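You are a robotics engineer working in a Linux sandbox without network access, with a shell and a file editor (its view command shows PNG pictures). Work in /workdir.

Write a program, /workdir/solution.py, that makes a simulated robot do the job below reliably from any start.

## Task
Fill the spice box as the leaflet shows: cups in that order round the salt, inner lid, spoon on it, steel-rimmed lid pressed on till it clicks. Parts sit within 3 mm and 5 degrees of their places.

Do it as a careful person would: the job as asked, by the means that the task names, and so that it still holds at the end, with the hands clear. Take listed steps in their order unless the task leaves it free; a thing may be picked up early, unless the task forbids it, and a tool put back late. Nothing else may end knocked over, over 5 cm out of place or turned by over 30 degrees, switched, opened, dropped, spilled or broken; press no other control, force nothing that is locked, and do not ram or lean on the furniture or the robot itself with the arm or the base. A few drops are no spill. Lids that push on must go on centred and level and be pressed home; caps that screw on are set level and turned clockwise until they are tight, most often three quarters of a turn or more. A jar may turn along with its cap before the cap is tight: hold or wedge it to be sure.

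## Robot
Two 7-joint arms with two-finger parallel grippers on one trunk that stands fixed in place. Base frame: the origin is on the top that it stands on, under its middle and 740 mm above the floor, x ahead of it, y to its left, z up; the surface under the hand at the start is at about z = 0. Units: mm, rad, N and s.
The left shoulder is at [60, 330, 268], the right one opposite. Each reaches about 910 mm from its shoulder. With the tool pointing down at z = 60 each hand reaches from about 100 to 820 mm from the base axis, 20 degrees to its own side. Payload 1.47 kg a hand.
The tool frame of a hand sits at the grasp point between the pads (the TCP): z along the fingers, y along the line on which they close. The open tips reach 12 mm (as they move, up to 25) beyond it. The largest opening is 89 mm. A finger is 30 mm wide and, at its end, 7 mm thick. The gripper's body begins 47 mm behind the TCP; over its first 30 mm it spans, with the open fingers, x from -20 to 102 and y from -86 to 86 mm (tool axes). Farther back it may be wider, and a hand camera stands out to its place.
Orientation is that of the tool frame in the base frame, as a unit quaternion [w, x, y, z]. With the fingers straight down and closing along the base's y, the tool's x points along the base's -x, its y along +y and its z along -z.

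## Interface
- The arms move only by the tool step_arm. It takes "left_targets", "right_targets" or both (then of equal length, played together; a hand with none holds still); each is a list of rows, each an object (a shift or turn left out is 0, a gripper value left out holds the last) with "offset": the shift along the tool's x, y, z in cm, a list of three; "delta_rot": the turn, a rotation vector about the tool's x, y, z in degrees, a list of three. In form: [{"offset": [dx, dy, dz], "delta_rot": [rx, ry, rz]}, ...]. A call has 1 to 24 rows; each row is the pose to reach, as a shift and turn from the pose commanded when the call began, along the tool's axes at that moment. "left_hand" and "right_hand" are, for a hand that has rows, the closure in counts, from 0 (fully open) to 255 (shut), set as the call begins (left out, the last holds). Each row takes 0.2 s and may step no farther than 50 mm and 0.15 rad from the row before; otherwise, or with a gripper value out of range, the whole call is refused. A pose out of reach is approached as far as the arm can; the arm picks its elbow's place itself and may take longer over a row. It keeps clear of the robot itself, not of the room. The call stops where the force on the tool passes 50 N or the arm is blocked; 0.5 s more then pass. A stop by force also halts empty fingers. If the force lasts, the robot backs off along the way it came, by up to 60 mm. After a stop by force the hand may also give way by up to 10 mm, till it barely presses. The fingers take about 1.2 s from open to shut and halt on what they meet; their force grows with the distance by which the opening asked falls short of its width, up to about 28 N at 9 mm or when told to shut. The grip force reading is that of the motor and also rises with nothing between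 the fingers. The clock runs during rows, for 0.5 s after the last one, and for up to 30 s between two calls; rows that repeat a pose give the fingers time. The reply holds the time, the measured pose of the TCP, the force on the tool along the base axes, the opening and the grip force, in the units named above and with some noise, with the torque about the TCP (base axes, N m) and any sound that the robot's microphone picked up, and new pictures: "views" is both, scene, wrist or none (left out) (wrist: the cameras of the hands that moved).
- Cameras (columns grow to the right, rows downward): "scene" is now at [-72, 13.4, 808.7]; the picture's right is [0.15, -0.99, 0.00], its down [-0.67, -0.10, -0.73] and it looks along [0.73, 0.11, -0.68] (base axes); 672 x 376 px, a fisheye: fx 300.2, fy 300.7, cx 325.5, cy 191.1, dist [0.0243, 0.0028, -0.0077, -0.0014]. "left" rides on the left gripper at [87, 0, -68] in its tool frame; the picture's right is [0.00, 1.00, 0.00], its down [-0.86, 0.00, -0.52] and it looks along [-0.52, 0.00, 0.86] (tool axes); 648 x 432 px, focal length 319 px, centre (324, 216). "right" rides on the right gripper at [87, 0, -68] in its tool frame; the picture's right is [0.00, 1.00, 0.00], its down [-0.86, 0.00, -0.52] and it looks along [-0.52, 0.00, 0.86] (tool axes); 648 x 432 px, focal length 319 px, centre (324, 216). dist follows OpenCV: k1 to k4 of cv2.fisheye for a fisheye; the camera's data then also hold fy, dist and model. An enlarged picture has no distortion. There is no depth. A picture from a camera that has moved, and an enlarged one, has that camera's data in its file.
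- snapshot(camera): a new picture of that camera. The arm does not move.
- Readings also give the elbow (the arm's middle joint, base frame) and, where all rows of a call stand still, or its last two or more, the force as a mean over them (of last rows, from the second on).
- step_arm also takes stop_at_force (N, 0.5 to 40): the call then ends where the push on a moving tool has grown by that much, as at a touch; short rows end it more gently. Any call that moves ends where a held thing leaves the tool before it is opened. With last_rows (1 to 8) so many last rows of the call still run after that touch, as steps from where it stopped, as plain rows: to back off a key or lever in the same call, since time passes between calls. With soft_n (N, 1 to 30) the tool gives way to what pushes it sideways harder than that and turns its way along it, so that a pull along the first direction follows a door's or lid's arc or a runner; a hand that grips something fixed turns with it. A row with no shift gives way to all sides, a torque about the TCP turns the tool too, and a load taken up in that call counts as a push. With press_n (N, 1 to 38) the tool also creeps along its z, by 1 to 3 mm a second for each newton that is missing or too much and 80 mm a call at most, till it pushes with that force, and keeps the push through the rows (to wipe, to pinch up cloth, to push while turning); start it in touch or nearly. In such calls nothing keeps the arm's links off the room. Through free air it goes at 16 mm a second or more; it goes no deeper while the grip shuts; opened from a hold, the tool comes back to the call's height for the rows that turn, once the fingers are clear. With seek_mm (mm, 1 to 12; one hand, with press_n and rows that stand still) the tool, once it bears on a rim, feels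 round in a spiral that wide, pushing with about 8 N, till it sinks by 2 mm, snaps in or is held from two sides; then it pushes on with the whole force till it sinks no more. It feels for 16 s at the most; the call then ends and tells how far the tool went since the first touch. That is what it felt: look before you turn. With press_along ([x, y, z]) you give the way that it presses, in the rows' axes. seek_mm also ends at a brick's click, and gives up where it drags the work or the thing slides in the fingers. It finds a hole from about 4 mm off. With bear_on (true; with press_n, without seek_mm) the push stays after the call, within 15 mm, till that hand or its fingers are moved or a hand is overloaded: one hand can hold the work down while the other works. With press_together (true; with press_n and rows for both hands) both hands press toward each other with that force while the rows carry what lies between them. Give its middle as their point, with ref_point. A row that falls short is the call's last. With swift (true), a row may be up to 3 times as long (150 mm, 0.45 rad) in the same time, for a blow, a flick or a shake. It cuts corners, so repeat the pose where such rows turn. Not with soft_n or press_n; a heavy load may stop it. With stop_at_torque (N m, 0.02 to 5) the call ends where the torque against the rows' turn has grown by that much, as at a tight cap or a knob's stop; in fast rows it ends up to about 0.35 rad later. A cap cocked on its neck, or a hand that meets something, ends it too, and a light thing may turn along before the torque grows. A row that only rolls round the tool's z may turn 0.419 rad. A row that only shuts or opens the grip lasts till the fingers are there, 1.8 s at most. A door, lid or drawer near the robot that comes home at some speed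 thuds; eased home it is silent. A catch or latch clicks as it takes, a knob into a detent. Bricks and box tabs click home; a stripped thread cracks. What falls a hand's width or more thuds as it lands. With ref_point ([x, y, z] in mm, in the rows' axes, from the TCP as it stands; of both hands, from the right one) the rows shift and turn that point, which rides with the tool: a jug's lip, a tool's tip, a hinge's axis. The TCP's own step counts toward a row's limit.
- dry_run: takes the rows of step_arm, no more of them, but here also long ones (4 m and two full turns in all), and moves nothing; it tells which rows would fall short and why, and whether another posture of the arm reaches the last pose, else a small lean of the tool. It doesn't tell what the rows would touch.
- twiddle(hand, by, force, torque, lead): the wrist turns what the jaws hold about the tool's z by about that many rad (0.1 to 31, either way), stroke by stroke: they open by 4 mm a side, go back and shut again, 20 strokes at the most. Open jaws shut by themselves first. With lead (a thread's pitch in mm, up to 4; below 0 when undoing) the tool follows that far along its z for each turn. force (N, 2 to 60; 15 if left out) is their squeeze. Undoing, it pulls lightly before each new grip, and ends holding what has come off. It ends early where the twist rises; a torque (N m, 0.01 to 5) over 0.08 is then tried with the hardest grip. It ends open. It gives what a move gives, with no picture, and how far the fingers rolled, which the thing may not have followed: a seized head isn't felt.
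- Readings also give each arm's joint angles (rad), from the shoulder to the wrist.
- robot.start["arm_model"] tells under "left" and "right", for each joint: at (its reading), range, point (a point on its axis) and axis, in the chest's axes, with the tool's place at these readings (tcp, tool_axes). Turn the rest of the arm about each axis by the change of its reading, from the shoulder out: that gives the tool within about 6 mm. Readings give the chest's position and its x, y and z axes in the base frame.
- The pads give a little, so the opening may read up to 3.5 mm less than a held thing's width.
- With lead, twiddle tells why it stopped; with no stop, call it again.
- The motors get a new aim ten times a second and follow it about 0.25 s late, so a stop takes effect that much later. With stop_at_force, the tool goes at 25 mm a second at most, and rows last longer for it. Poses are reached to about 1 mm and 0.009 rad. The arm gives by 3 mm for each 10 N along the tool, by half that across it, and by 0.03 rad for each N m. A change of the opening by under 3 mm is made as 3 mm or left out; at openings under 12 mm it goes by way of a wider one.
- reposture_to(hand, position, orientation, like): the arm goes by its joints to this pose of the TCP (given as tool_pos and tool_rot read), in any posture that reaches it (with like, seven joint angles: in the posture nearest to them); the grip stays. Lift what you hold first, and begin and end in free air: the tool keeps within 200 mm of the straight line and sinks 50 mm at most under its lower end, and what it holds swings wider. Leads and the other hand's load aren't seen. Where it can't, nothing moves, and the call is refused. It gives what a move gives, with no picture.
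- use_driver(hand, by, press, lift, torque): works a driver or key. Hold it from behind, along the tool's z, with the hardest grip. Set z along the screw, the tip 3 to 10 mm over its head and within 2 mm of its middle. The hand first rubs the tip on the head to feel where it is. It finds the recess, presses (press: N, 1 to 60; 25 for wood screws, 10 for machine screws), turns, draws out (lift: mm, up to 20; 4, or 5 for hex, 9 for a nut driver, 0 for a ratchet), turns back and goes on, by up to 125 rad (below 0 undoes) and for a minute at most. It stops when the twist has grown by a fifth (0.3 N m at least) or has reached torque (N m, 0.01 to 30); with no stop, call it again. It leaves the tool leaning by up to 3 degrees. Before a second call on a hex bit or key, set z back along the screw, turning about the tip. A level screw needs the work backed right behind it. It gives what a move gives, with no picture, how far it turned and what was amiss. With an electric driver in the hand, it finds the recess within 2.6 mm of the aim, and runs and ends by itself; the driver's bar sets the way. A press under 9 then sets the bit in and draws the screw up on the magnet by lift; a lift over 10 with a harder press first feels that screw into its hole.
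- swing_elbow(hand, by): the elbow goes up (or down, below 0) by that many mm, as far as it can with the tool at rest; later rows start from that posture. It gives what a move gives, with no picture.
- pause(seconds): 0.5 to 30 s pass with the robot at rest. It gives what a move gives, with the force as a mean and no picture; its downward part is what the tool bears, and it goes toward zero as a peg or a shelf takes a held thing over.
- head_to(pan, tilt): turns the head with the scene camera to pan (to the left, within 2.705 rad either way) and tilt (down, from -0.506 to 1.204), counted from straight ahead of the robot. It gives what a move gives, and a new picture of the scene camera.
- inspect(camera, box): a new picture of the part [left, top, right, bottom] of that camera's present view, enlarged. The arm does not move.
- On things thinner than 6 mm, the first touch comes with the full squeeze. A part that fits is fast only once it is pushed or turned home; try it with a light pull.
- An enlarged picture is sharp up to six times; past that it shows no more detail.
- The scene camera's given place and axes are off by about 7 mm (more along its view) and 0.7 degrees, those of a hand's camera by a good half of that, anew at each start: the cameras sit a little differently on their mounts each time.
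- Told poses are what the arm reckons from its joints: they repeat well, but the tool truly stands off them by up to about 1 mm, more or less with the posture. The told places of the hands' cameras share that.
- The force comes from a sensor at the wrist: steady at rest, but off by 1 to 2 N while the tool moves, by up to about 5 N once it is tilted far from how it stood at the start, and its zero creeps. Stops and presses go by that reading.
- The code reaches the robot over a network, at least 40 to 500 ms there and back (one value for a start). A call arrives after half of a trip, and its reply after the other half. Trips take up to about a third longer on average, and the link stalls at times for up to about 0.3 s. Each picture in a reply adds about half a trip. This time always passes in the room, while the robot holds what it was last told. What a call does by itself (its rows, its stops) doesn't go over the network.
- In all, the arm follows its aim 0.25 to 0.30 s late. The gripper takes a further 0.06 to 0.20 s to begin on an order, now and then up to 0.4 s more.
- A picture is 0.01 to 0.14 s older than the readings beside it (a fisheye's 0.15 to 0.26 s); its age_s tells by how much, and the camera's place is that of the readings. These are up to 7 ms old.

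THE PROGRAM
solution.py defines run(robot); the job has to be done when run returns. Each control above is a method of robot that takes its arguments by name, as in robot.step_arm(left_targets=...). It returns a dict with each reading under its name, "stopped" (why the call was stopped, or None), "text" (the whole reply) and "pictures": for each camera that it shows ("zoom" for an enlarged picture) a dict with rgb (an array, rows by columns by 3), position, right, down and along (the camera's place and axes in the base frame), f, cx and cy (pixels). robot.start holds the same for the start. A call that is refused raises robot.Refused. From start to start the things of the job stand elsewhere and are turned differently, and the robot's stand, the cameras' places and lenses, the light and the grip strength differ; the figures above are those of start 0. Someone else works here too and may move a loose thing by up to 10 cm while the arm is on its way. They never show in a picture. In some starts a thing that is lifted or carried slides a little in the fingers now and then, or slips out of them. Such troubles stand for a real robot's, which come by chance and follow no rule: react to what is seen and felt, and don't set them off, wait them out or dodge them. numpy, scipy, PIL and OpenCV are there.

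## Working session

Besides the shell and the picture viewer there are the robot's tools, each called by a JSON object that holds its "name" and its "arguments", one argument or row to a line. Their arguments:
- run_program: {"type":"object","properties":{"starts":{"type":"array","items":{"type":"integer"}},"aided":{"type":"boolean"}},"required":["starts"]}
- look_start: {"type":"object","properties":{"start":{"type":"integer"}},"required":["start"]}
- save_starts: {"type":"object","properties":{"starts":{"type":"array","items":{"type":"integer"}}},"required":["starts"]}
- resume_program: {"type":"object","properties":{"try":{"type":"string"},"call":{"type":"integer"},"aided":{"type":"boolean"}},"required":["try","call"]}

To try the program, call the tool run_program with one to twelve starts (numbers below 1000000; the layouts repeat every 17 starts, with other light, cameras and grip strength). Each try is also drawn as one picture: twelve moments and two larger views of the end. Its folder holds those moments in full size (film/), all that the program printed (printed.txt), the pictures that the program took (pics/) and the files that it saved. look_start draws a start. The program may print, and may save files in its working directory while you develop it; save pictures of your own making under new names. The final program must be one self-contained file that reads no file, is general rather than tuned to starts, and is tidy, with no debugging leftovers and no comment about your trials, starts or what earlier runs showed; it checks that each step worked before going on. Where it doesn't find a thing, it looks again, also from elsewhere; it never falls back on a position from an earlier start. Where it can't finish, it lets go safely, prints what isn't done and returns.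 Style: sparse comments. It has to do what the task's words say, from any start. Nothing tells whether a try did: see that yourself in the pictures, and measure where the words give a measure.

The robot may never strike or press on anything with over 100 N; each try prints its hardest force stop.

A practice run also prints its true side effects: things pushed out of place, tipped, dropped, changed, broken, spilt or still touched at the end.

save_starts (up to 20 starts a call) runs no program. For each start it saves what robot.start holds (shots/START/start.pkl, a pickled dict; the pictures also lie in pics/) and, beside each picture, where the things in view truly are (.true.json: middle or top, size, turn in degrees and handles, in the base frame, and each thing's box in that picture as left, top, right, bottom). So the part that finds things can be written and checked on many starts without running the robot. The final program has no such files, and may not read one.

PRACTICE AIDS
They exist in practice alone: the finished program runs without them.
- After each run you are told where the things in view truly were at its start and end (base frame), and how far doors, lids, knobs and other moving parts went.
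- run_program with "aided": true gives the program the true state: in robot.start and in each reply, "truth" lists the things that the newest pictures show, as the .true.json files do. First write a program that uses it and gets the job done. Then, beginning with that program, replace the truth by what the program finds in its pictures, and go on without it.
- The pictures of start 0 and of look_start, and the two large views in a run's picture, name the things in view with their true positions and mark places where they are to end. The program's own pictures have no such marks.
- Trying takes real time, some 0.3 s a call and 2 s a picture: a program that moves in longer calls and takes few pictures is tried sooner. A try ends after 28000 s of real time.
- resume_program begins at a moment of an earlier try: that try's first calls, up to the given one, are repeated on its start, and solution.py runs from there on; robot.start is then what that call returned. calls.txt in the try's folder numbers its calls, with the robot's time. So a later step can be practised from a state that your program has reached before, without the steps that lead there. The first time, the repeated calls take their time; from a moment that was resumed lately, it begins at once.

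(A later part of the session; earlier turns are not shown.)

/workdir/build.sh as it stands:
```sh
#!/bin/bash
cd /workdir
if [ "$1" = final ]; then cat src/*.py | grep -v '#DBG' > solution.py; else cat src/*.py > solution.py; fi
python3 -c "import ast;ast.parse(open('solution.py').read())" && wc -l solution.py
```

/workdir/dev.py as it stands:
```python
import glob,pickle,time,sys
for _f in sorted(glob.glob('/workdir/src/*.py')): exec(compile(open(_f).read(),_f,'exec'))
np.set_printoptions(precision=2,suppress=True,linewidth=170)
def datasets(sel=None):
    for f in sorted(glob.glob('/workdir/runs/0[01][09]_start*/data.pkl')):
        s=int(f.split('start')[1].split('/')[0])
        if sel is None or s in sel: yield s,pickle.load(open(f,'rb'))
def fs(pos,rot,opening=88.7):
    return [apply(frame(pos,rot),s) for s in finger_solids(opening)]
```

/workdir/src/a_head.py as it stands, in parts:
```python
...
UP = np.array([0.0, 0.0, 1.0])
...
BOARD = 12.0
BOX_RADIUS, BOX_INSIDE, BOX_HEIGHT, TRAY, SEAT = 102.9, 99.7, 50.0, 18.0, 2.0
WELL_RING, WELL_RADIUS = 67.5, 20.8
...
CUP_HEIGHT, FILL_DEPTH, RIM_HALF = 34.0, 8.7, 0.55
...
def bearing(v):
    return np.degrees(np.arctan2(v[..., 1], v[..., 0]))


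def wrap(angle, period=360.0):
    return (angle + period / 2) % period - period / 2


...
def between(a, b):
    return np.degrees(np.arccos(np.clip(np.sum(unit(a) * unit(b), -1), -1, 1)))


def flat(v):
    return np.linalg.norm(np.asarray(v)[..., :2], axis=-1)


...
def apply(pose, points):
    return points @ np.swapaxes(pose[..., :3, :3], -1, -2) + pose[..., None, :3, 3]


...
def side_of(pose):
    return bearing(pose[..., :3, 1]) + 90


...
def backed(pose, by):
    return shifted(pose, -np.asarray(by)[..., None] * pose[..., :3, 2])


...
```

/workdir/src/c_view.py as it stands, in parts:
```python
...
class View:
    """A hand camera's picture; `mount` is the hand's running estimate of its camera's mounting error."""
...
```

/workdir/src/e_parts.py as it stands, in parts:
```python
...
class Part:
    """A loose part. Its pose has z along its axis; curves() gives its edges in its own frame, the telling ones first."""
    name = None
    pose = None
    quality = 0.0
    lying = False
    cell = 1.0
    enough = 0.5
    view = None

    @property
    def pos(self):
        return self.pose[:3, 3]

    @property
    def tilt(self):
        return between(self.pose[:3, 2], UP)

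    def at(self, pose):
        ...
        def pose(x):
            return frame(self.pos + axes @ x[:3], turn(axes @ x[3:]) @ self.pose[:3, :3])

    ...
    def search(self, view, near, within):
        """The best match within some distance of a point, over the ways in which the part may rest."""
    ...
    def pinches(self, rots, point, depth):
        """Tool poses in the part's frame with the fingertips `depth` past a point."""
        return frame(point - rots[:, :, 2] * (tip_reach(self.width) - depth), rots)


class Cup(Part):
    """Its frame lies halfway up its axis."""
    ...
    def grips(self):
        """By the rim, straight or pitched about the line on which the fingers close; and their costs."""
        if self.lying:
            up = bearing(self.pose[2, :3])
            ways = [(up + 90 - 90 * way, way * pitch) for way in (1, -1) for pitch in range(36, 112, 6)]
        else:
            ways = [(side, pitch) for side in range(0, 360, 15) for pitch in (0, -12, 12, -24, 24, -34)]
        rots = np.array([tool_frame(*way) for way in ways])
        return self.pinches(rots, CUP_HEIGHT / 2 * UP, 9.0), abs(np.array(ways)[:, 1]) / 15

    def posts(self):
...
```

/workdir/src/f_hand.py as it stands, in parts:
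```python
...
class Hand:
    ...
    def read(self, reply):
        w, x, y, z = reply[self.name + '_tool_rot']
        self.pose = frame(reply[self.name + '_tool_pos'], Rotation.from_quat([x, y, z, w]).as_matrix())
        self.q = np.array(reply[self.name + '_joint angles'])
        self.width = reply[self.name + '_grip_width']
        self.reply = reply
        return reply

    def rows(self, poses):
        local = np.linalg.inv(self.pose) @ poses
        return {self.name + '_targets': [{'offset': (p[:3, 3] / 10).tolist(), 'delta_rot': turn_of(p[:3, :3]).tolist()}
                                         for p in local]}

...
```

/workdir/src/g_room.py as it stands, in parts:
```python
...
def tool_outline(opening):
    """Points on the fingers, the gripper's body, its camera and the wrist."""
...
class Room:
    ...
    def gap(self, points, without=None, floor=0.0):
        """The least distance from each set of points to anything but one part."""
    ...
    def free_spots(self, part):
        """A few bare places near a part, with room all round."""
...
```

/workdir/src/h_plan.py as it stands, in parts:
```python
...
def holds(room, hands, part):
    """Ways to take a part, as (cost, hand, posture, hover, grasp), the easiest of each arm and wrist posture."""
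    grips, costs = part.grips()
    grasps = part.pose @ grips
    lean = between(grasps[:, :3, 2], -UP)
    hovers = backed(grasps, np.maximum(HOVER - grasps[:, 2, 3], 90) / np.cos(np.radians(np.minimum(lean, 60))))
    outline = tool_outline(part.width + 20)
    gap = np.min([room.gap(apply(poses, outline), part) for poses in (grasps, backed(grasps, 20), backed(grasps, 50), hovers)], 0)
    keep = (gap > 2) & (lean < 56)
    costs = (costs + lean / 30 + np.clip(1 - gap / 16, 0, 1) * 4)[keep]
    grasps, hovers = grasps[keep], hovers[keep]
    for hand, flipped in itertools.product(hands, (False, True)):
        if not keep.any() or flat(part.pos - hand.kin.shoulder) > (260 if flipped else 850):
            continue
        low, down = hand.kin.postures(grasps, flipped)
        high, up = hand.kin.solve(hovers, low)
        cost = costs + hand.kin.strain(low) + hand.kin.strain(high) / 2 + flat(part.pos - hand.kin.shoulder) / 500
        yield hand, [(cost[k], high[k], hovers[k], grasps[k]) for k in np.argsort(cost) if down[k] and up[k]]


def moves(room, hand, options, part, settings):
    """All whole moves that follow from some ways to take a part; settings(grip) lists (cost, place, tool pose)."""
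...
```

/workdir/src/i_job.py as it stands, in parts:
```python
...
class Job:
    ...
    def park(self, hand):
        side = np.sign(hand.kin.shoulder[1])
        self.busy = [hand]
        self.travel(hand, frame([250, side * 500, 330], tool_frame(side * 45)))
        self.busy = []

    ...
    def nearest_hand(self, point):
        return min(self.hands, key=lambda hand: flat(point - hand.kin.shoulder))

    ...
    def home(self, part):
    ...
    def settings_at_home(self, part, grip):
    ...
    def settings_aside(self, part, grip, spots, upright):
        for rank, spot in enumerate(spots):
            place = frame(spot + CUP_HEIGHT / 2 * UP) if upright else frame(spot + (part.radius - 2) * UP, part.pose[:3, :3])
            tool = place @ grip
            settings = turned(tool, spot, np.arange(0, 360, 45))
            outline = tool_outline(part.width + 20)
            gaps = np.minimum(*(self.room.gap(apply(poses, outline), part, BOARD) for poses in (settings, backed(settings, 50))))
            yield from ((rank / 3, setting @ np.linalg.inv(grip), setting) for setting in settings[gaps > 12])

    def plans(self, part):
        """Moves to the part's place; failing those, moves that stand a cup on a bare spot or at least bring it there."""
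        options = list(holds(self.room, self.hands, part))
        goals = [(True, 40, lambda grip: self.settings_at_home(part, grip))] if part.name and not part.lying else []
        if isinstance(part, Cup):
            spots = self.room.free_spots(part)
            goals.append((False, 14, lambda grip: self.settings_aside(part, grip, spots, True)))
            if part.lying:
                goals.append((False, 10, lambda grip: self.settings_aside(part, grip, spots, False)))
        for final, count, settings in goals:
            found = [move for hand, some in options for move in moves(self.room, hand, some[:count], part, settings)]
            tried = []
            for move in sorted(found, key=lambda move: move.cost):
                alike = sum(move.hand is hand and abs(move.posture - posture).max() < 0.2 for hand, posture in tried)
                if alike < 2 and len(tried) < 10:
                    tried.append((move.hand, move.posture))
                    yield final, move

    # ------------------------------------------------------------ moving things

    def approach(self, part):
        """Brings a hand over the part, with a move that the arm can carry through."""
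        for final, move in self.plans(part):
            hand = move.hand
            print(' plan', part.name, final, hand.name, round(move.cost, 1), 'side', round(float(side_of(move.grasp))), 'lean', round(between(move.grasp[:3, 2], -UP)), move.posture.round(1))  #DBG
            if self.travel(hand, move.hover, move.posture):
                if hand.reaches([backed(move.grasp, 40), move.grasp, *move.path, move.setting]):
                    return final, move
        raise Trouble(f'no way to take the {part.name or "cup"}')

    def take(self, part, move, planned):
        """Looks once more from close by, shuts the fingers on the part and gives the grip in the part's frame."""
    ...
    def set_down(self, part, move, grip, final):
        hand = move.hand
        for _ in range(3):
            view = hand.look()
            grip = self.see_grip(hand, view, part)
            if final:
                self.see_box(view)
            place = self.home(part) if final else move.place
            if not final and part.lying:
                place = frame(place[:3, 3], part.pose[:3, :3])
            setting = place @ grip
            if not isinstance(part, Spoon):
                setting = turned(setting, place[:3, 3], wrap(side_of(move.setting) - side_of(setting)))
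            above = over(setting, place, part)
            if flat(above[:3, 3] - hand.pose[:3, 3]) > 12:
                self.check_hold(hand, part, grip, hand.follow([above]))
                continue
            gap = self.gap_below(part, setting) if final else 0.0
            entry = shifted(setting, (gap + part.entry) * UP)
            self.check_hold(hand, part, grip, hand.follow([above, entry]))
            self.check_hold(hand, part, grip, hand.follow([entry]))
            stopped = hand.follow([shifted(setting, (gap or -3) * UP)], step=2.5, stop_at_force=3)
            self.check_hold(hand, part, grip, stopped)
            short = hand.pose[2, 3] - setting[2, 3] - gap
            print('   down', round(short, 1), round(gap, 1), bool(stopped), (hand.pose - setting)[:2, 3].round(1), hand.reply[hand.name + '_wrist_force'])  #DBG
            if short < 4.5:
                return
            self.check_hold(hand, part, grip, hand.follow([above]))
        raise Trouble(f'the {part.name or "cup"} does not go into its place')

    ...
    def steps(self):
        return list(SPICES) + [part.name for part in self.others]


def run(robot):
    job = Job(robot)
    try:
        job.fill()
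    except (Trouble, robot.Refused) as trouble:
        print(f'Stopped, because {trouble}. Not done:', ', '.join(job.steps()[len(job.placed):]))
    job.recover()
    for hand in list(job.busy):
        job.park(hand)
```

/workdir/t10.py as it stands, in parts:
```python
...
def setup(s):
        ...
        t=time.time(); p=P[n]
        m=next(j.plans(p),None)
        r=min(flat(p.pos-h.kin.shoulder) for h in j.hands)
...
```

```bash
cd /workdir && sed -i 's/TRAY, SEAT = 102.9, 99.7, 50.0, 18.0, 2.0/TRAY, SEAT = 102.9, 99.7, 50.0, 18.0, 4.0/' src/a_head.py && cat > t11.py <<'E'
from t10 import *
for a in sys.argv[1:]:
    s,n=a.split(':'); j=setup(int(s)); P={p.name:p for p in j.room.parts}
    for m in j.steps():
        if m.startswith(n): break
        if m in P: P[m].pose=j.home(P[m]); j.placed.append(P[m])
    p=P[m]; print('=====',s,m,p.pos,round(p.tilt),p.pose[:3,2])
    grips,costs=p.grips(); grasps=p.pose@grips; lean=between(grasps[:,:3,2],-UP)
    print('leans<56',(lean<56).sum(),len(lean))
    if p.lying:
        for g,l in zip(grasps,lean):
            if l<56: print('   ',g[:3,3],g[:3,2],g[:3,0],round(l),j.room.gap(apply(g,tool_outline(p.width+20)),p).round(1))
    for hand,opts in holds(j.room,j.hands,p):
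        print(hand.name,len(opts))
        for c,q,h,g in opts[:4]: print('   ',round(c,1),q.round(1),'side',round(float(wrap(side_of(g)-bearing(p.pos-hand.kin.shoulder)))),'lean',round(between(g[:3,2],-UP)),'vs cup',round(between(g[:3,2],-p.pose[:3,2])))
        mv=moves(j.room,hand,opts[:40],p,lambda g:j.settings_at_home(p,g))
        print('  direct',len(mv),[round(x.cost,1) for x in mv[:3]], 'settings',sum(len(list(j.settings_at_home(p,np.linalg.inv(p.pose)@o[3]))) for o in opts[:40]))
        sp=j.room.free_spots(p)
        mv=moves(j.room,hand,opts[:14],p,lambda g:j.settings_aside(p,g,sp,True))
        print('  aside',len(mv),[round(x.cost,1) for x in mv[:3]],len(sp),'settings',sum(len(list(j.settings_aside(p,np.linalg.inv(p.pose)@o[3],sp,True))) for o in opts[:14]))
E
python3 t11.py 0:urad 0:chilli 15:cori 16:urad 16:must 1:cori 2:turm
```

```text
===== 0 urad dal [ 179. -331.   17.] 0 [-0.  0.  1.]
leans<56 144 144
left 25
    1.4 [ 1.4  0.8  0.   1.1 -0.   1.3  1.7] side 95 lean 0 vs cup 0
    1.5 [ 1.4  0.8  0.   1.1 -0.   1.3  1.1] side 65 lean 0 vs cup 0
    1.5 [ 1.4  0.8  0.   1.1 -0.   1.3  0.9] side 50 lean 0 vs cup 0
    1.5 [ 1.4  0.8  0.   1.1 -0.   1.3  1.9] side 110 lean 0 vs cup 0
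  direct 40 [np.float64(2.8), np.float64(2.8), np.float64(2.8)] settings 144
  aside 40 [np.float64(1.8), np.float64(1.9), np.float64(1.9)] 5 settings 351
right 10
    3.4 [-0.1 -0.6 -0.   2.8  0.   1.4  0.1] side -15 lean 24 vs cup 24
    3.5 [-0.2 -0.6 -0.1  2.8  0.   1.4  0.2] side -30 lean 24 vs cup 24
    4.3 [-0.3 -0.3 -0.1  2.6  0.1  1.5  0.2] side -30 lean 34 vs cup 34
    4.7 [-0.6 -0.5 -0.1  2.7  0.2  1.5  0.3] side -60 lean 34 vs cup 34
  direct 30 [np.float64(3.7), np.float64(3.9), np.float64(4.1)] settings 30
  aside 40 [np.float64(3.6), np.float64(3.6), np.float64(3.7)] 5 settings 142
right 43
    3.5 [ 0.6 -0.4 -0.6  2.6  3.  -1.  -2.5] side -30 lean 12 vs cup 12
    3.5 [-0.6 -0.4  0.6  2.6 -3.  -1.   2.5] side 30 lean 12 vs cup 12
    3.5 [-0.6 -0.4  0.6  2.6 -3.  -1.   2.7] side 15 lean 12 vs cup 12
    3.5 [ 0.6 -0.4 -0.6  2.6  3.  -1.  -2.7] side -15 lean 12 vs cup 12
  direct 40 [np.float64(5.4), np.float64(5.6), np.float64(5.8)] settings 204
  aside 40 [np.float64(5.4), np.float64(5.4), np.float64(5.4)] 5 settings 328
===== 0 chilli powder [184. 297.  23.] 27 [-0.45  0.    0.89]
leans<56 137 144
left 0
  direct 0 [] settings 0
  aside 0 [] 5 settings 0
left 16
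    4.6 [ 0.8 -0.2  0.3  2.6  2.9 -1.1 -2.7] side -27 lean 23 vs cup 34
    4.6 [ 0.7 -0.3  0.1  2.6  3.  -1.  -2.7] side -12 lean 17 vs cup 34
    4.7 [ 0.9 -0.1  0.4  2.6  2.9 -1.1 -2.6] side -42 lean 30 vs cup 34
    5.0 [ 0.8 -0.4 -0.2  2.7  3.  -1.  -2.7] side 1 lean 10 vs cup 34
  direct 0 [] settings 0
  aside 40 [np.float64(6.7), np.float64(6.9), np.float64(6.9)] 5 settings 323
right 14
    3.3 [ 1.4  0.4 -0.   1.8 -0.1  0.7  2. ] side -106 lean 13 vs cup 24
    3.6 [ 1.5  0.3 -0.   2.  -0.2  0.6  2.3] side -121 lean 19 vs cup 24
    3.7 [ 1.4  0.5 -0.   1.6 -0.1  0.9  1.7] side -92 lean 7 vs cup 24
    3.8 [1.3 0.7 0.  1.3 0.1 1.2 1.3] side -79 lean 7 vs cup 34
  direct 0 [] settings 0
  aside 37 [np.float64(3.5), np.float64(3.5), np.float64(3.7)] 5 settings 329
===== 15 coriander seed [ 186. -362.   23.] 32 [-0.53  0.    0.85]
leans<56 135 144
left 4
    3.7 [1.4 1.  0.  0.7 0.  1.5 1.4] side 80 lean 2 vs cup 34
    4.0 [1.4 0.7 0.  1.3 0.  1.  1.6] side 92 lean 8 vs cup 34
    5.7 [1.4 0.5 0.  1.6 0.  0.7 1.8] side 106 lean 16 vs cup 34
    7.9 [ 1.4  0.4 -0.   1.9 -0.1  0.5  2.1] side 120 lean 24 vs cup 34
  direct 0 [] settings 0
  aside 37 [np.float64(3.9), np.float64(3.9), np.float64(4.0)] 5 settings 96
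right 0
  direct 0 [] settings 0
  aside 0 [] 5 settings 0
right 14
    4.8 [-0.8 -0.2 -0.4  2.6 -2.9 -1.1  2.5] side -26 lean 24 vs cup 34
    4.8 [-0.8 -0.4 -0.2  2.7 -3.  -1.   2.6] side -12 lean 16 vs cup 34
    4.9 [-0.9 -0.1 -0.5  2.6 -2.9 -1.1  2.5] side -41 lean 32 vs cup 34
    5.0 [-0.7 -0.5  0.1  2.7 -3.  -1.   2.6] side 1 lean 8 vs cup 34
  direct 0 [] settings 0
  aside 40 [np.float64(6.8), np.float64(6.9), np.float64(7.0)] 5 settings 369
===== 16 urad dal [ 223. -518.   20.] 83 [ 0.09 -0.99  0.12]
leans<56 0 26
===== 16 mustard seed [162. 376.  20.] 84 [-0.99  0.09  0.1 ]
leans<56 0 26
===== 1 coriander seed [ 152. -238.   17.] 0 [-0.  0.  1.]
leans<56 144 144
left 49
    1.2 [ 1.4  0.4  0.   1.7 -0.   1.   1.4] side 81 lean 0 vs cup 0
    1.2 [ 1.4  0.4  0.   1.7 -0.   1.   1.7] side 96 lean 0 vs cup 0
    1.2 [ 1.4  0.4  0.   1.7 -0.   1.   1.9] side 111 lean 0 vs cup 0
    1.2 [ 1.4  0.4  0.   1.7 -0.   1.   2.5] side 141 lean 0 vs cup 0
  direct 40 [np.float64(4.9), np.float64(4.9), np.float64(4.9)] settings 144
  aside 40 [np.float64(1.2), np.float64(1.2), np.float64(1.2)] 5 settings 507
right 20
    3.4 [ 1.  -0.6  0.1  2.8 -0.1  1.4 -0.2] side 30 lean 24 vs cup 24
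    3.5 [ 1.1 -0.7  0.1  2.8 -0.1  1.4 -0.4] side 45 lean 24 vs cup 24
    4.0 [ 1.  -0.3  0.1  2.6 -0.1  1.5 -0.2] side 30 lean 34 vs cup 34
    4.1 [ 1.2 -0.3  0.1  2.6 -0.1  1.5 -0.3] side 45 lean 34 vs cup 34
  direct 0 [] settings 0
  aside 40 [np.float64(3.7), np.float64(3.7), np.float64(3.9)] 5 settings 335
right 59
    3.3 [ 0.1 -0.4  0.7  2.6 -3.  -1.   2.5] side 30 lean 12 vs cup 12
    3.3 [ 1.4 -0.4 -0.7  2.6  3.  -1.  -2.5] side -30 lean 12 vs cup 12
    3.4 [ 1.1 -0.6 -0.2  2.8  3.  -1.  -2.4] side -30 lean 0 vs cup 0
    3.4 [ 0.4 -0.6  0.2  2.8 -3.  -1.   2.4] side 30 lean 0 vs cup 0
  direct 40 [np.float64(9.6), np.float64(9.7), np.float64(10.0)] settings 132
  aside 40 [np.float64(5.2), np.float64(5.2), np.float64(5.3)] 5 settings 498
===== 2 turmeric [ 174. -294.   17.] 0 [-0.  0.  1.]
leans<56 144 144
left 36
    1.3 [1.4 0.6 0.  1.4 0.  1.2 1.4] side 80 lean 0 vs cup 0
    1.3 [1.4 0.6 0.  1.4 0.  1.2 2.2] side 125 lean 0 vs cup 0
    1.3 [1.4 0.6 0.  1.4 0.  1.2 1.1] side 65 lean 0 vs cup 0
    1.3 [1.4 0.6 0.  1.4 0.  1.2 1.9] side 110 lean 0 vs cup 0
  direct 40 [np.float64(4.9), np.float64(4.9), np.float64(4.9)] settings 114
  aside 40 [np.float64(1.3), np.float64(1.3), np.float64(1.3)] 5 settings 455
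right 15
    3.3 [ 0.3 -0.6 -0.   2.8  0.   1.4  0. ] side -3 lean 24 vs cup 24
    3.4 [ 0.4 -0.6  0.   2.8 -0.   1.4 -0.1] side 12 lean 24 vs cup 24
    3.4 [ 0.2 -0.6 -0.   2.8  0.   1.4  0.1] side -18 lean 24 vs cup 24
    3.4 [ 0.5 -0.6  0.1  2.8 -0.   1.4 -0.2] side 27 lean 24 vs cup 24
  direct 0 [] settings 0
  aside 40 [np.float64(3.5), np.float64(3.5), np.float64(3.6)] 5 settings 272
right 47
    3.4 [-0.3 -0.4  0.6  2.6 -3.  -1.   2.5] side 27 lean 12 vs cup 12
    3.5 [ 0.9 -0.4 -0.6  2.6  3.  -1.  -2.7] side -18 lean 12 vs cup 12
    3.5 [ 0.9 -0.4 -0.6  2.6  3.  -1.  -2.5] side -33 lean 12 vs cup 12
    3.6 [-0.3 -0.4  0.6  2.6 -3.  -1.   2.7] side 12 lean 12 vs cup 12
  direct 40 [np.float64(10.7), np.float64(10.7), np.float64(11.0)] settings 108
  aside 40 [np.float64(5.3), np.float64(5.4), np.float64(5.4)] 5 settings 429
```

```bash
cd /workdir && python3 - <<'E'
import re
def sub(f,a,b):
    s=open(f).read(); assert s.count(a)==1,(f,a,s.count(a)); open(f,'w').write(s.replace(a,b))
sub('src/e_parts.py','(up + 90 - 90 * way, way * pitch)','(up + 90 + 90 * way, way * pitch)')
sub('src/e_parts.py',"    view = None\n","    view = None\n    detours = 0\n")
sub('src/h_plan.py',"""        low, down = hand""","""        crowded = any(flat(part.pos - other.kin.shoulder) < 185 for other in hands if other is not hand)
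        low, down = hand""")
sub('src/h_plan.py',"""+ flat(part.pos - hand.kin.shoulder) / 500
""","""+ flat(part.pos - hand.kin.shoulder) / 500 + 15 * crowded
""")
s=open('src/i_job.py').read()
a=s.index('    def plans(self, part):'); b=s.index('    # ------------------------------------------------------------ moving things')
s=s[:a]+'''    def plans(self, part):
        """Moves to the part's place, and moves that stand a cup on a bare spot or at least bring it there; best first."""
        options = list(holds(self.room, self.hands, part))
        goals = [(True, 0, 40, lambda grip: self.settings_at_home(part, grip))] if part.name and not part.lying else []
        if isinstance(part, Cup):
            spots = self.room.free_spots(part)
            goals.append((False, 5 + 8 * part.detours, 14, lambda grip: self.settings_aside(part, grip, spots, True)))
            if part.lying:
                goals.append((False, 10 + 16 * part.detours, 10, lambda grip: self.settings_aside(part, grip, spots, False)))
        found = [(move.cost + extra, final, move) for final, extra, count, settings in goals
                 for hand, some in options for move in moves(self.room, hand, some[:count], part, settings)]
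        return [(final, move) for _, final, move in sorted(found, key=lambda plan: plan[0])]

'''+s[b:]
open('src/i_job.py','w').write(s)
sub('src/i_job.py',"""        for final, move in self.plans(part):
            hand = move.hand
""","""        failed = []
        for final, move in self.plans(part):
            hand = move.hand
            alike = [abs(move.posture - other.posture) for other in failed if other.hand is hand]
            if len(failed) > 11 or any(a.max() < 0.1 for a in alike) or sum(a[:6].max() < 0.3 for a in alike) > 1:
                continue
""")
sub('src/i_job.py',"""                    return final, move
        raise""","""                    return final, move
                print('   out of reach', self.robot.dry_run(**hand.rows([backed(move.grasp, 40), move.grasp, *move.path, move.setting]))['text'][:300])  #DBG
            failed.append(move)
        raise""")
sub('src/i_job.py',"""        if final:
            part.pose = self.home(part)
        self.locate""","""        if final:
            part.pose = self.home(part)
        part.detours += not final
        self.locate""")
sub('t10.py','next(j.plans(p),None)','next(iter(j.plans(p)),None)')
E
python3 t11.py 16:urad 16:must; python3 t10.py 0 1 2 3 4 5 6 7 8 9 10 11 12 13 14 15 16 | grep -v unknown
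```

```text
===== 16 urad dal [ 223. -518.   20.] 83 [ 0.09 -0.99  0.12]
leans<56 26 26
    [ 225.41 -545.58   32.16] [-0.06  0.73 -0.68] [ 0.06 -0.68 -0.73] 47 -20.9
    [ 225.32 -544.47   33.23] [-0.06  0.65 -0.75] [ 0.07 -0.75 -0.66] 41 16.7
    [ 225.21 -543.26   34.18] [-0.05  0.57 -0.82] [ 0.07 -0.82 -0.57] 35 22.4
    [ 225.1  -541.95   35.  ] [-0.04  0.48 -0.87] [ 0.08 -0.87 -0.48] 29 25.6
    [ 224.97 -540.56   35.68] [-0.03  0.39 -0.92] [ 0.08 -0.92 -0.39] 23 29.2
    [ 224.85 -539.12   36.21] [-0.03  0.29 -0.96] [ 0.08 -0.95 -0.29] 17 33.2
    [ 224.72 -537.62   36.59] [-0.02  0.19 -0.98] [ 0.09 -0.98 -0.19] 11 37.6
    [ 224.58 -536.09   36.8 ] [-0.01  0.09 -1.  ] [ 0.09 -0.99 -0.09] 5 42.3
    [ 224.45 -534.55   36.86] [ 0.   -0.02 -1.  ] [ 0.09 -1.    0.02] 1 45.5
    [ 224.31 -533.01   36.75] [ 0.01 -0.12 -0.99] [ 0.09 -0.99  0.12] 7 40.7
    [ 224.18 -531.5    36.48] [ 0.02 -0.22 -0.97] [ 0.08 -0.97  0.22] 13 36.1
    [ 224.05 -530.01   36.05] [ 0.03 -0.32 -0.95] [ 0.08 -0.94  0.33] 19 31.8
    [ 223.93 -528.58   35.47] [ 0.04 -0.42 -0.91] [ 0.08 -0.9   0.42] 25 27.9
    [ 225.41 -545.58   32.16] [-0.06  0.73 -0.68] [-0.06  0.68  0.73] 47 17.6
    [ 225.32 -544.47   33.23] [-0.06  0.65 -0.75] [-0.07  0.75  0.66] 41 19.7
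    [ 225.21 -543.26   34.18] [-0.05  0.57 -0.82] [-0.07  0.82  0.57] 35 22.4
    [ 225.1  -541.95   35.  ] [-0.04  0.48 -0.87] [-0.08  0.87  0.48] 29 25.6
    [ 224.97 -540.56   35.68] [-0.03  0.39 -0.92] [-0.08  0.92  0.39] 23 29.2
    [ 224.85 -539.12   36.21] [-0.03  0.29 -0.96] [-0.08  0.95  0.29] 17 33.2
    [ 224.72 -537.62   36.59] [-0.02  0.19 -0.98] [-0.09  0.98  0.19] 11 37.6
    [ 224.58 -536.09   36.8 ] [-0.01  0.09 -1.  ] [-0.09  0.99  0.09] 5 42.3
    [ 224.45 -534.55   36.86] [ 0.   -0.02 -1.  ] [-0.09  1.   -0.02] 1 39.8
    [ 224.31 -533.01   36.75] [ 0.01 -0.12 -0.99] [-0.09  0.99 -0.12] 7 29.9
    [ 224.18 -531.5    36.48] [ 0.02 -0.22 -0.97] [-0.08  0.97 -0.22] 13 18.2
    [ 224.05 -530.01   36.05] [ 0.03 -0.32 -0.95] [-0.08  0.94 -0.33] 19 6.0
    [ 223.93 -528.58   35.47] [ 0.04 -0.42 -0.91] [-0.08  0.9  -0.42] 25 -6.5
right 20
    4.7 [-1.1  0.3 -0.1  1.9  0.2  1.6  0.2] side -36 lean 41 vs cup 42
    4.9 [-1.1  0.2 -0.1  2.1  0.2  1.5  0.2] side -36 lean 35 vs cup 48
    5.1 [-1.1  0.  -0.1  2.2  0.2  1.4  0.3] side -36 lean 29 vs cup 54
    5.3 [-1.  -0.1 -0.1  2.4  0.1  1.3  0.3] side -36 lean 23 vs cup 60
  direct 0 [] settings 0
  aside 40 [np.float64(5.2), np.float64(5.2), np.float64(5.4)] 5 settings 115
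right 20
    6.5 [-1.1  0.7 -0.1  1.6 -2.9 -1.5  0.2] side 144 lean 35 vs cup 48
    6.5 [-1.1  0.5 -0.1  1.7 -2.9 -1.4  0.2] side 144 lean 29 vs cup 54
    6.7 [-1.   0.4 -0.1  1.9 -2.9 -1.3  0.2] side 144 lean 23 vs cup 60
    6.9 [-1.6  0.8  0.7  1.6  3.  -1.5 -2.6] side -36 lean 35 vs cup 48
  direct 0 [] settings 0
  aside 40 [np.float64(9.1), np.float64(9.2), np.float64(9.2)] 5 settings 65
===== 16 mustard seed [162. 376.  20.] 84 [-0.99  0.09  0.1 ]
leans<56 26 26
    [134.21 378.43  31.67] [ 0.74 -0.06 -0.67] [-0.67  0.06 -0.74] 48 -30.2
    [135.3  378.34  32.77] [ 0.67 -0.06 -0.74] [-0.74  0.06 -0.67] 42 -39.2
    [136.5  378.23  33.74] [ 0.59 -0.05 -0.81] [-0.81  0.07 -0.59] 36 -49.6
    [137.79 378.12  34.58] [ 0.5  -0.04 -0.87] [-0.86  0.08 -0.5 ] 30 -46.5
    [139.17 378.    35.28] [ 0.41 -0.04 -0.91] [-0.91  0.08 -0.41] 24 -40.5
    [140.61 377.87  35.84] [ 0.31 -0.03 -0.95] [-0.95  0.08 -0.31] 18 -46.6
    [142.09 377.74  36.24] [ 0.21 -0.02 -0.98] [-0.97  0.09 -0.21] 12 -29.9
    [143.62 377.61  36.48] [ 0.1  -0.01 -0.99] [-0.99  0.09 -0.1 ] 6 -27.6
    [145.16 377.47  36.56] [ 0. -0. -1.] [-1.    0.09 -0.  ] 0 -23.8
    [146.7  377.34  36.48] [-0.1   0.01 -0.99] [-0.99  0.09  0.1 ] 6 -21.8
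    [148.22 377.21  36.24] [-0.21  0.02 -0.98] [-0.97  0.09  0.21] 12 -23.3
    [149.71 377.08  35.84] [-0.31  0.03 -0.95] [-0.95  0.08  0.31] 18 -23.1
    [151.15 376.95  35.28] [-0.41  0.04 -0.91] [-0.91  0.08  0.41] 24 -20.2
    [134.21 378.43  31.67] [ 0.74 -0.06 -0.67] [ 0.67 -0.06  0.74] 48 -28.7
    [135.3  378.34  32.77] [ 0.67 -0.06 -0.74] [ 0.74 -0.06  0.67] 42 -39.2
    [136.5  378.23  33.74] [ 0.59 -0.05 -0.81] [ 0.81 -0.07  0.59] 36 -49.6
    [137.79 378.12  34.58] [ 0.5  -0.04 -0.87] [ 0.86 -0.08  0.5 ] 30 -46.5
    [139.17 378.    35.28] [ 0.41 -0.04 -0.91] [ 0.91 -0.08  0.41] 24 -40.5
    [140.61 377.87  35.84] [ 0.31 -0.03 -0.95] [ 0.95 -0.08  0.31] 18 -46.6
    [142.09 377.74  36.24] [ 0.21 -0.02 -0.98] [ 0.97 -0.09  0.21] 12 -24.5
    [143.62 377.61  36.48] [ 0.1  -0.01 -0.99] [ 0.99 -0.09  0.1 ] 6 -16.5
    [145.16 377.47  36.56] [ 0. -0. -1.] [ 1.   -0.09  0.  ] 0 -6.7
    [146.7  377.34  36.48] [-0.1   0.01 -0.99] [ 0.99 -0.09 -0.1 ] 6 4.2
    [148.22 377.21  36.24] [-0.21  0.02 -0.98] [ 0.97 -0.09 -0.21] 12 9.3
    [149.71 377.08  35.84] [-0.31  0.03 -0.95] [ 0.95 -0.08 -0.31] 18 8.7
    [151.15 376.95  35.28] [-0.41  0.04 -0.91] [ 0.91 -0.08 -0.41] 24 6.2
left 0
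  direct 0 [] settings 0
  aside 0 [] 5 settings 0
left 4
    12.2 [-1.  -0.5  0.5  2.7 -3.  -1.   2.5] side -29 lean 12 vs cup 96
    12.3 [ 1.9  0.4 -2.3  2.6 -3.  -1.1  2.5] side -29 lean 18 vs cup 102
    13.2 [ 1.5  0.3 -1.8  2.5 -3.  -1.1  2.6] side -29 lean 24 vs cup 108
    14.3 [-0.9 -0.6  0.3  2.8 -3.  -1.   2.4] side -29 lean 6 vs cup 90
  direct 0 [] settings 0
  aside 0 [] 5 settings 0
right 0
  direct 0 [] settings 0
  aside 0 [] 5 settings 0
0 chilli r128 t27 False left 6.7 side -12 lean 17 [ 0.7 -0.3  0.1  2.6  3.  -1.  -2.7] 0.9
0 cardam r509 t0 True right 7.2 side -76 lean 0 [ 0.5  0.2 -0.   2.   0.   0.9  1.3] 2.2
1 corian r130 t0 False right 3.7 side 30 lean 24 [ 1.  -0.6  0.1  2.8 -0.1  1.4 -0.2] 2.4
2 chilli r314 t23 True right 7.0 side -44 lean 14 [ 1.4 -0.1  0.1  2.4 -0.3  1.   1.1] 1.3
2 turmer r120 t0 False right 3.5 side 12 lean 24 [ 0.4 -0.6  0.   2.8 -0.   1.4 -0.1] 2.0
2 corian r260 t29 True left 7.2 side 61 lean 18 [ 1.4  0.   0.1  2.2 -0.4  1.   1.5] 1.4
2 red le r219 t0 True right 6.1 side 109 lean 0 [ 1.2  0.7 -0.   1.3 -0.   1.2 -1.9] 2.9
3 chilli r306 t24 True right 7.0 side -59 lean 13 [ 1.3 -0.1  0.1  2.4 -0.3  0.9  1.4] 1.6
3 turmer r161 t0 True right 8.0 side -39 lean 0 [ 0.8 -0.5 -0.3  2.7  3.  -0.9 -2.2] 2.6
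3 red le r199 t0 True right 6.3 side -148 lean 0 [ 1.3  0.7 -0.   1.2  0.   1.2  2.6] 3.0
5 chilli r152 t0 False left 3.2 side -3 lean 24 [ 0.8 -0.5  0.   2.7 -0.   1.4 -0. ] 2.9
6 chilli r112 t0 False left 3.7 side 9 lean 24 [ 0.6 -0.6 -0.   2.8  0.   1.4  0.1] 2.2
6 corian r154 t0 True right 8.2 side -40 lean 0 [ 0.5 -0.5 -0.2  2.7  3.  -0.9 -2.2] 3.0
7 red le r285 t22 True left 6.8 side -79 lean 13 [ 1.3 -0.2  0.2  2.5 -0.2  0.7 -1.1] 1.8
8 chilli r123 t0 False left 3.5 side 5 lean 24 [ 0.3 -0.6 -0.   2.7  0.   1.4  0. ] 2.3
8 turmer r123 t0 False right 3.5 side 3 lean 24 [ 0.8 -0.6  0.   2.7 -0.   1.4 -0. ] 2.4
10 corian r214 t0 True right 6.8 side 13 lean 12 [-0.5 -0.6  0.   2.7 -0.   1.2 -0.2] 2.7
10 red le r174 t0 True left 7.3 side -3 lean 12 [ 1.  -0.7  0.   2.8 -0.   1.3 -0. ] 3.3
11 chilli r157 t0 True left 8.0 side -42 lean 0 [ 0.5 -0.5  0.2  2.7 -3.  -0.9  2.2] 2.8
11 corian r201 t0 True right 6.9 side -7 lean 12 [-0.7 -0.6 -0.   2.8  0.   1.2  0.1] 2.6
12 chilli r337 t21 False left 3.2 side 11 lean 22 [ 1.4  0.   0.1  2.2 -0.2  1.3  0.5] 1.5
12 corian r150 t0 True right 7.9 side -36 lean 0 [-0.3 -0.5 -0.2  2.7  3.  -0.9 -2.3] 2.3
13 mustar r332 t23 False right 2.5 side -71 lean 1 [ 1.3 -0.2 -0.   2.5  0.   0.9  1.2] 1.2
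13 turmer r172 t0 True right 7.2 side -1 lean 12 [ 0.5 -0.8 -0.   2.8  0.   1.3  0. ] 2.8
14 mustar r154 t0 False left 3.2 side 11 lean 24 [ 0.6 -0.5 -0.   2.7  0.   1.4  0.1] 3.0
15 mustar r126 t0 False left 3.5 side -4 lean 24 [ 0.7 -0.6  0.   2.7 -0.   1.4 -0. ] 2.3
15 turmer r140 t0 False right 3.3 side -6 lean 24 [ 0.6 -0.5 -0.   2.7  0.   1.4  0. ] 2.3
15 corian r130 t32 False right 6.8 side -12 lean 16 [-0.8 -0.4 -0.2  2.7 -3.  -1.   2.6] 0.6
15 cardam r578 t23 True right 7.4 side -152 lean 20 [ 0.4  0.7 -0.   1.2  0.3  1.4  2.4] 1.3
16 urad d r249 t83 False right 5.2 side -36 lean 41 [-1.1  0.3 -0.1  1.9  0.2  1.6  0.2] 1.1
16 chilli r164 t0 True right 7.4 side 40 lean 0 [ 0.5 -0.5  0.3  2.7 -3.  -0.9  2.2] 2.5
16 mustar r112 t84 False left 14.1 side -29 lean 18 [ 1.9  0.4 -2.3  2.6 -3.  -1.1  2.5] 0.2
16 turmer r204 t0 True right 6.8 side -7 lean 12 [-0.4 -0.6 -0.   2.8  0.   1.2  0.1] 2.3
16 corian r156 t0 False right 3.2 side 4 lean 24 [ 0.2 -0.5  0.   2.7 -0.   1.4 -0. ] 2.5
```

```bash
cd /workdir && cat > t12.py <<'E'
from dev import *
ims=[]
for s,D in datasets([16,33,50]):
    T={t['name']:t for t in D['truth']} if isinstance(D['truth'],list) else D['truth']
    for h,n,z in D['cups']:
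        if 'must' in n or 'urad' in n:
            v=View(z,np.zeros(6)); t=T[n]
            c=Cup().search(v,np.array(t['centre'],float),20)
            print(s,h,n,t['centre'],t.get('tilt'),c.pos.round(0),round(c.tilt),round(float(bearing(c.pose[:3,2]))),round(c.quality,2))
            ims.append(cv2.resize(z['rgb'],(324,216)))
while len(ims)%4: ims.append(ims[0]*0)
cv2.imwrite('/tmp/o.png',np.vstack([np.hstack(ims[i:i+4]) for i in range(0,len(ims),4)])[...,::-1])
E
python3 t12.py
```

```text
16 left mustard seed cup [162.0, 376.0, 20.0] 84 [158. 373.  21.] 82 175 0.74
16 right urad dal cup [223.0, -518.0, 20.0] 83 [ 234. -508.   22.] 84 -77 0.4
33 left mustard seed cup [162.0, 376.0, 20.0] 84 [161. 373.  21.] 83 175 0.85
33 right urad dal cup [223.0, -518.0, 20.0] 83 [ 220. -514.   14.] 82 -86 0.86
50 left mustard seed cup [162.0, 376.0, 20.0] 84 [156. 373.  21.] 82 174 0.84
50 right urad dal cup [223.0, -518.0, 20.0] 83 [ 219. -517.   17.] 82 -85 0.82
```

View /tmp/o.png

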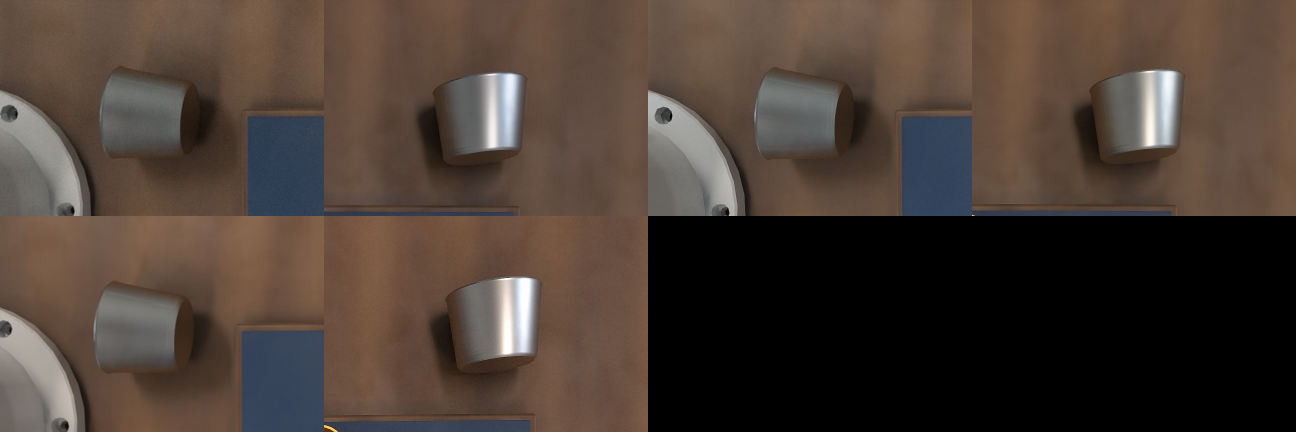

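```bash
cd /workdir && cat > ed.py <<'E'
def sub(f,a,b):
    f='/workdir/src/'+f; s=open(f).read(); assert s.count(a)==1,(f,a,s.count(a)); open(f,'w').write(s.replace(a,b))
def cut(f,a,b,new):
    f='/workdir/src/'+f; s=open(f).read(); i=s.index(a); k=s.index(b,i) if b else len(s); open(f,'w').write(s[:i]+new+s[k:])
E
python3 - <<'E'
from ed import *
sub('e_parts.py','for pitch in range(36, 112, 6)]','for pitch in range(36, 127, 6)]')
sub('e_parts.py',"""        return self.pinches(rots, CUP_HEIGHT / 2 * UP, 9.0), abs(np.array(ways)[:, 1]) / 15
""","""        pitches = abs(np.array(ways)[:, 1])
        heights = np.interp(pitches, [54, 90], [CUP_HEIGHT / 2, 5])
        return self.pinches(rots, heights[:, None] * UP, 9.0), np.minimum(pitches, 60) / 15
""")
sub('i_job.py',"""            yield from ((rank / 3, setting @ np.linalg.inv(grip), setting) for setting in settings[gaps > 12])
""","""            outward = spot - self.nearest_hand(spot).kin.shoulder
            for setting in settings[gaps > 12]:
                place = setting @ np.linalg.inv(grip)
                yield rank / 3 + (0 if upright else abs(wrap(bearing(place[:3, 2]) - bearing(outward))) / 60), place, setting
""")
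E
python3 t11.py 16:must | tail -32; ./build.sh
```

```text
    [166.9  375.57  31.51] [-0.67  0.06 -0.74] [-0.74  0.06  0.67] 42 13.6
    [134.21 378.43  31.67] [ 0.74 -0.06 -0.67] [ 0.67 -0.06  0.74] 48 -28.7
    [135.3  378.34  32.77] [ 0.67 -0.06 -0.74] [ 0.74 -0.06  0.67] 42 -39.2
    [136.5  378.23  33.74] [ 0.59 -0.05 -0.81] [ 0.81 -0.07  0.59] 36 -49.6
    [137.79 378.12  34.58] [ 0.5  -0.04 -0.87] [ 0.86 -0.08  0.5 ] 30 -46.5
    [141.15 377.82  35.08] [ 0.41 -0.04 -0.91] [ 0.91 -0.08  0.41] 24 -42.4
    [144.57 377.53  35.42] [ 0.31 -0.03 -0.95] [ 0.95 -0.08  0.31] 18 -43.0
    [148.04 377.22  35.61] [ 0.21 -0.02 -0.98] [ 0.97 -0.09  0.21] 12 -20.5
    [151.54 376.91  35.65] [ 0.1  -0.01 -0.99] [ 0.99 -0.09  0.1 ] 6 -10.0
    [155.06 376.61  35.52] [ 0. -0. -1.] [ 1.   -0.09  0.  ] 0 2.1
    [158.59 376.3   35.23] [-0.1   0.01 -0.99] [ 0.99 -0.09 -0.1 ] 6 15.2
    [160.11 376.17  34.99] [-0.21  0.02 -0.98] [ 0.97 -0.09 -0.21] 12 18.1
    [161.6  376.04  34.58] [-0.31  0.03 -0.95] [ 0.95 -0.08 -0.31] 18 6.0
    [163.04 375.91  34.03] [-0.41  0.04 -0.91] [ 0.91 -0.08 -0.41] 24 -4.6
    [164.41 375.79  33.33] [-0.5   0.04 -0.87] [ 0.86 -0.08 -0.5 ] 30 -5.8
    [165.7  375.68  32.48] [-0.59  0.05 -0.81] [ 0.81 -0.07 -0.59] 36 -5.8
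    [166.9  375.57  31.51] [-0.67  0.06 -0.74] [ 0.74 -0.06 -0.67] 42 -14.9
left 2
    8.7 [-0.5 -0.1  0.5  2.4 -0.1  1.6  3. ] side 151 lean 42 vs cup 126
    12.3 [-0.2 -0.3  0.1  2.5 -0.1  1.5  3. ] side 151 lean 36 vs cup 120
  direct 0 [] settings 0
  aside 0 [] 5 settings 0
left 6
    7.2 [-1.  -0.4  0.6  2.7 -3.  -1.   2.5] side -29 lean 12 vs cup 96
    8.0 [-0.8 -0.6  0.4  2.8 -3.  -1.   2.4] side -29 lean 6 vs cup 90
    9.3 [-0.2  0.4  0.2  2.   3.  -1.4 -0. ] side 151 lean 42 vs cup 126
    9.4 [ 1.9  0.3 -2.2  2.6 -3.  -1.1  2.6] side -29 lean 18 vs cup 102
  direct 0 [] settings 0
  aside 0 [] 5 settings 0
right 0
  direct 0 [] settings 0
  aside 0 [] 5 settings 0
1413 solution.py
```

```bash
cd /workdir && python3 t10.py 16 | grep -v unknown && python3 - <<'E'
from ed import *
sub('i_job.py',"def run(robot):\n","def run(robot):\n    np.set_printoptions(suppress=True, linewidth=200)  #DBG\n")
sub('i_job.py',"""        job.park(hand)
""","""        job.park(hand)
    print(' ' * 3000)  #DBG
""")
E
./build.sh
```

```text
16 urad d r249 t83 False right 5.2 side -36 lean 41 [-1.1  0.3 -0.1  1.9  0.2  1.6  0.2] 1.1
16 chilli r164 t0 True right 7.4 side 40 lean 0 [ 0.5 -0.5  0.3  2.7 -3.  -0.9  2.2] 2.7
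16 mustar r112 t84 False left 10.3 side -29 lean 12 [-1.  -0.4  0.6  2.7 -3.  -1.   2.5] 0.5
16 turmer r204 t0 True right 6.8 side -7 lean 12 [-0.4 -0.6 -0.   2.8  0.   1.2  0.1] 2.4
16 corian r156 t0 False right 3.2 side 4 lean 24 [ 0.2 -0.5  0.   2.7 -0.   1.4 -0. ] 2.6
1415 solution.py
```

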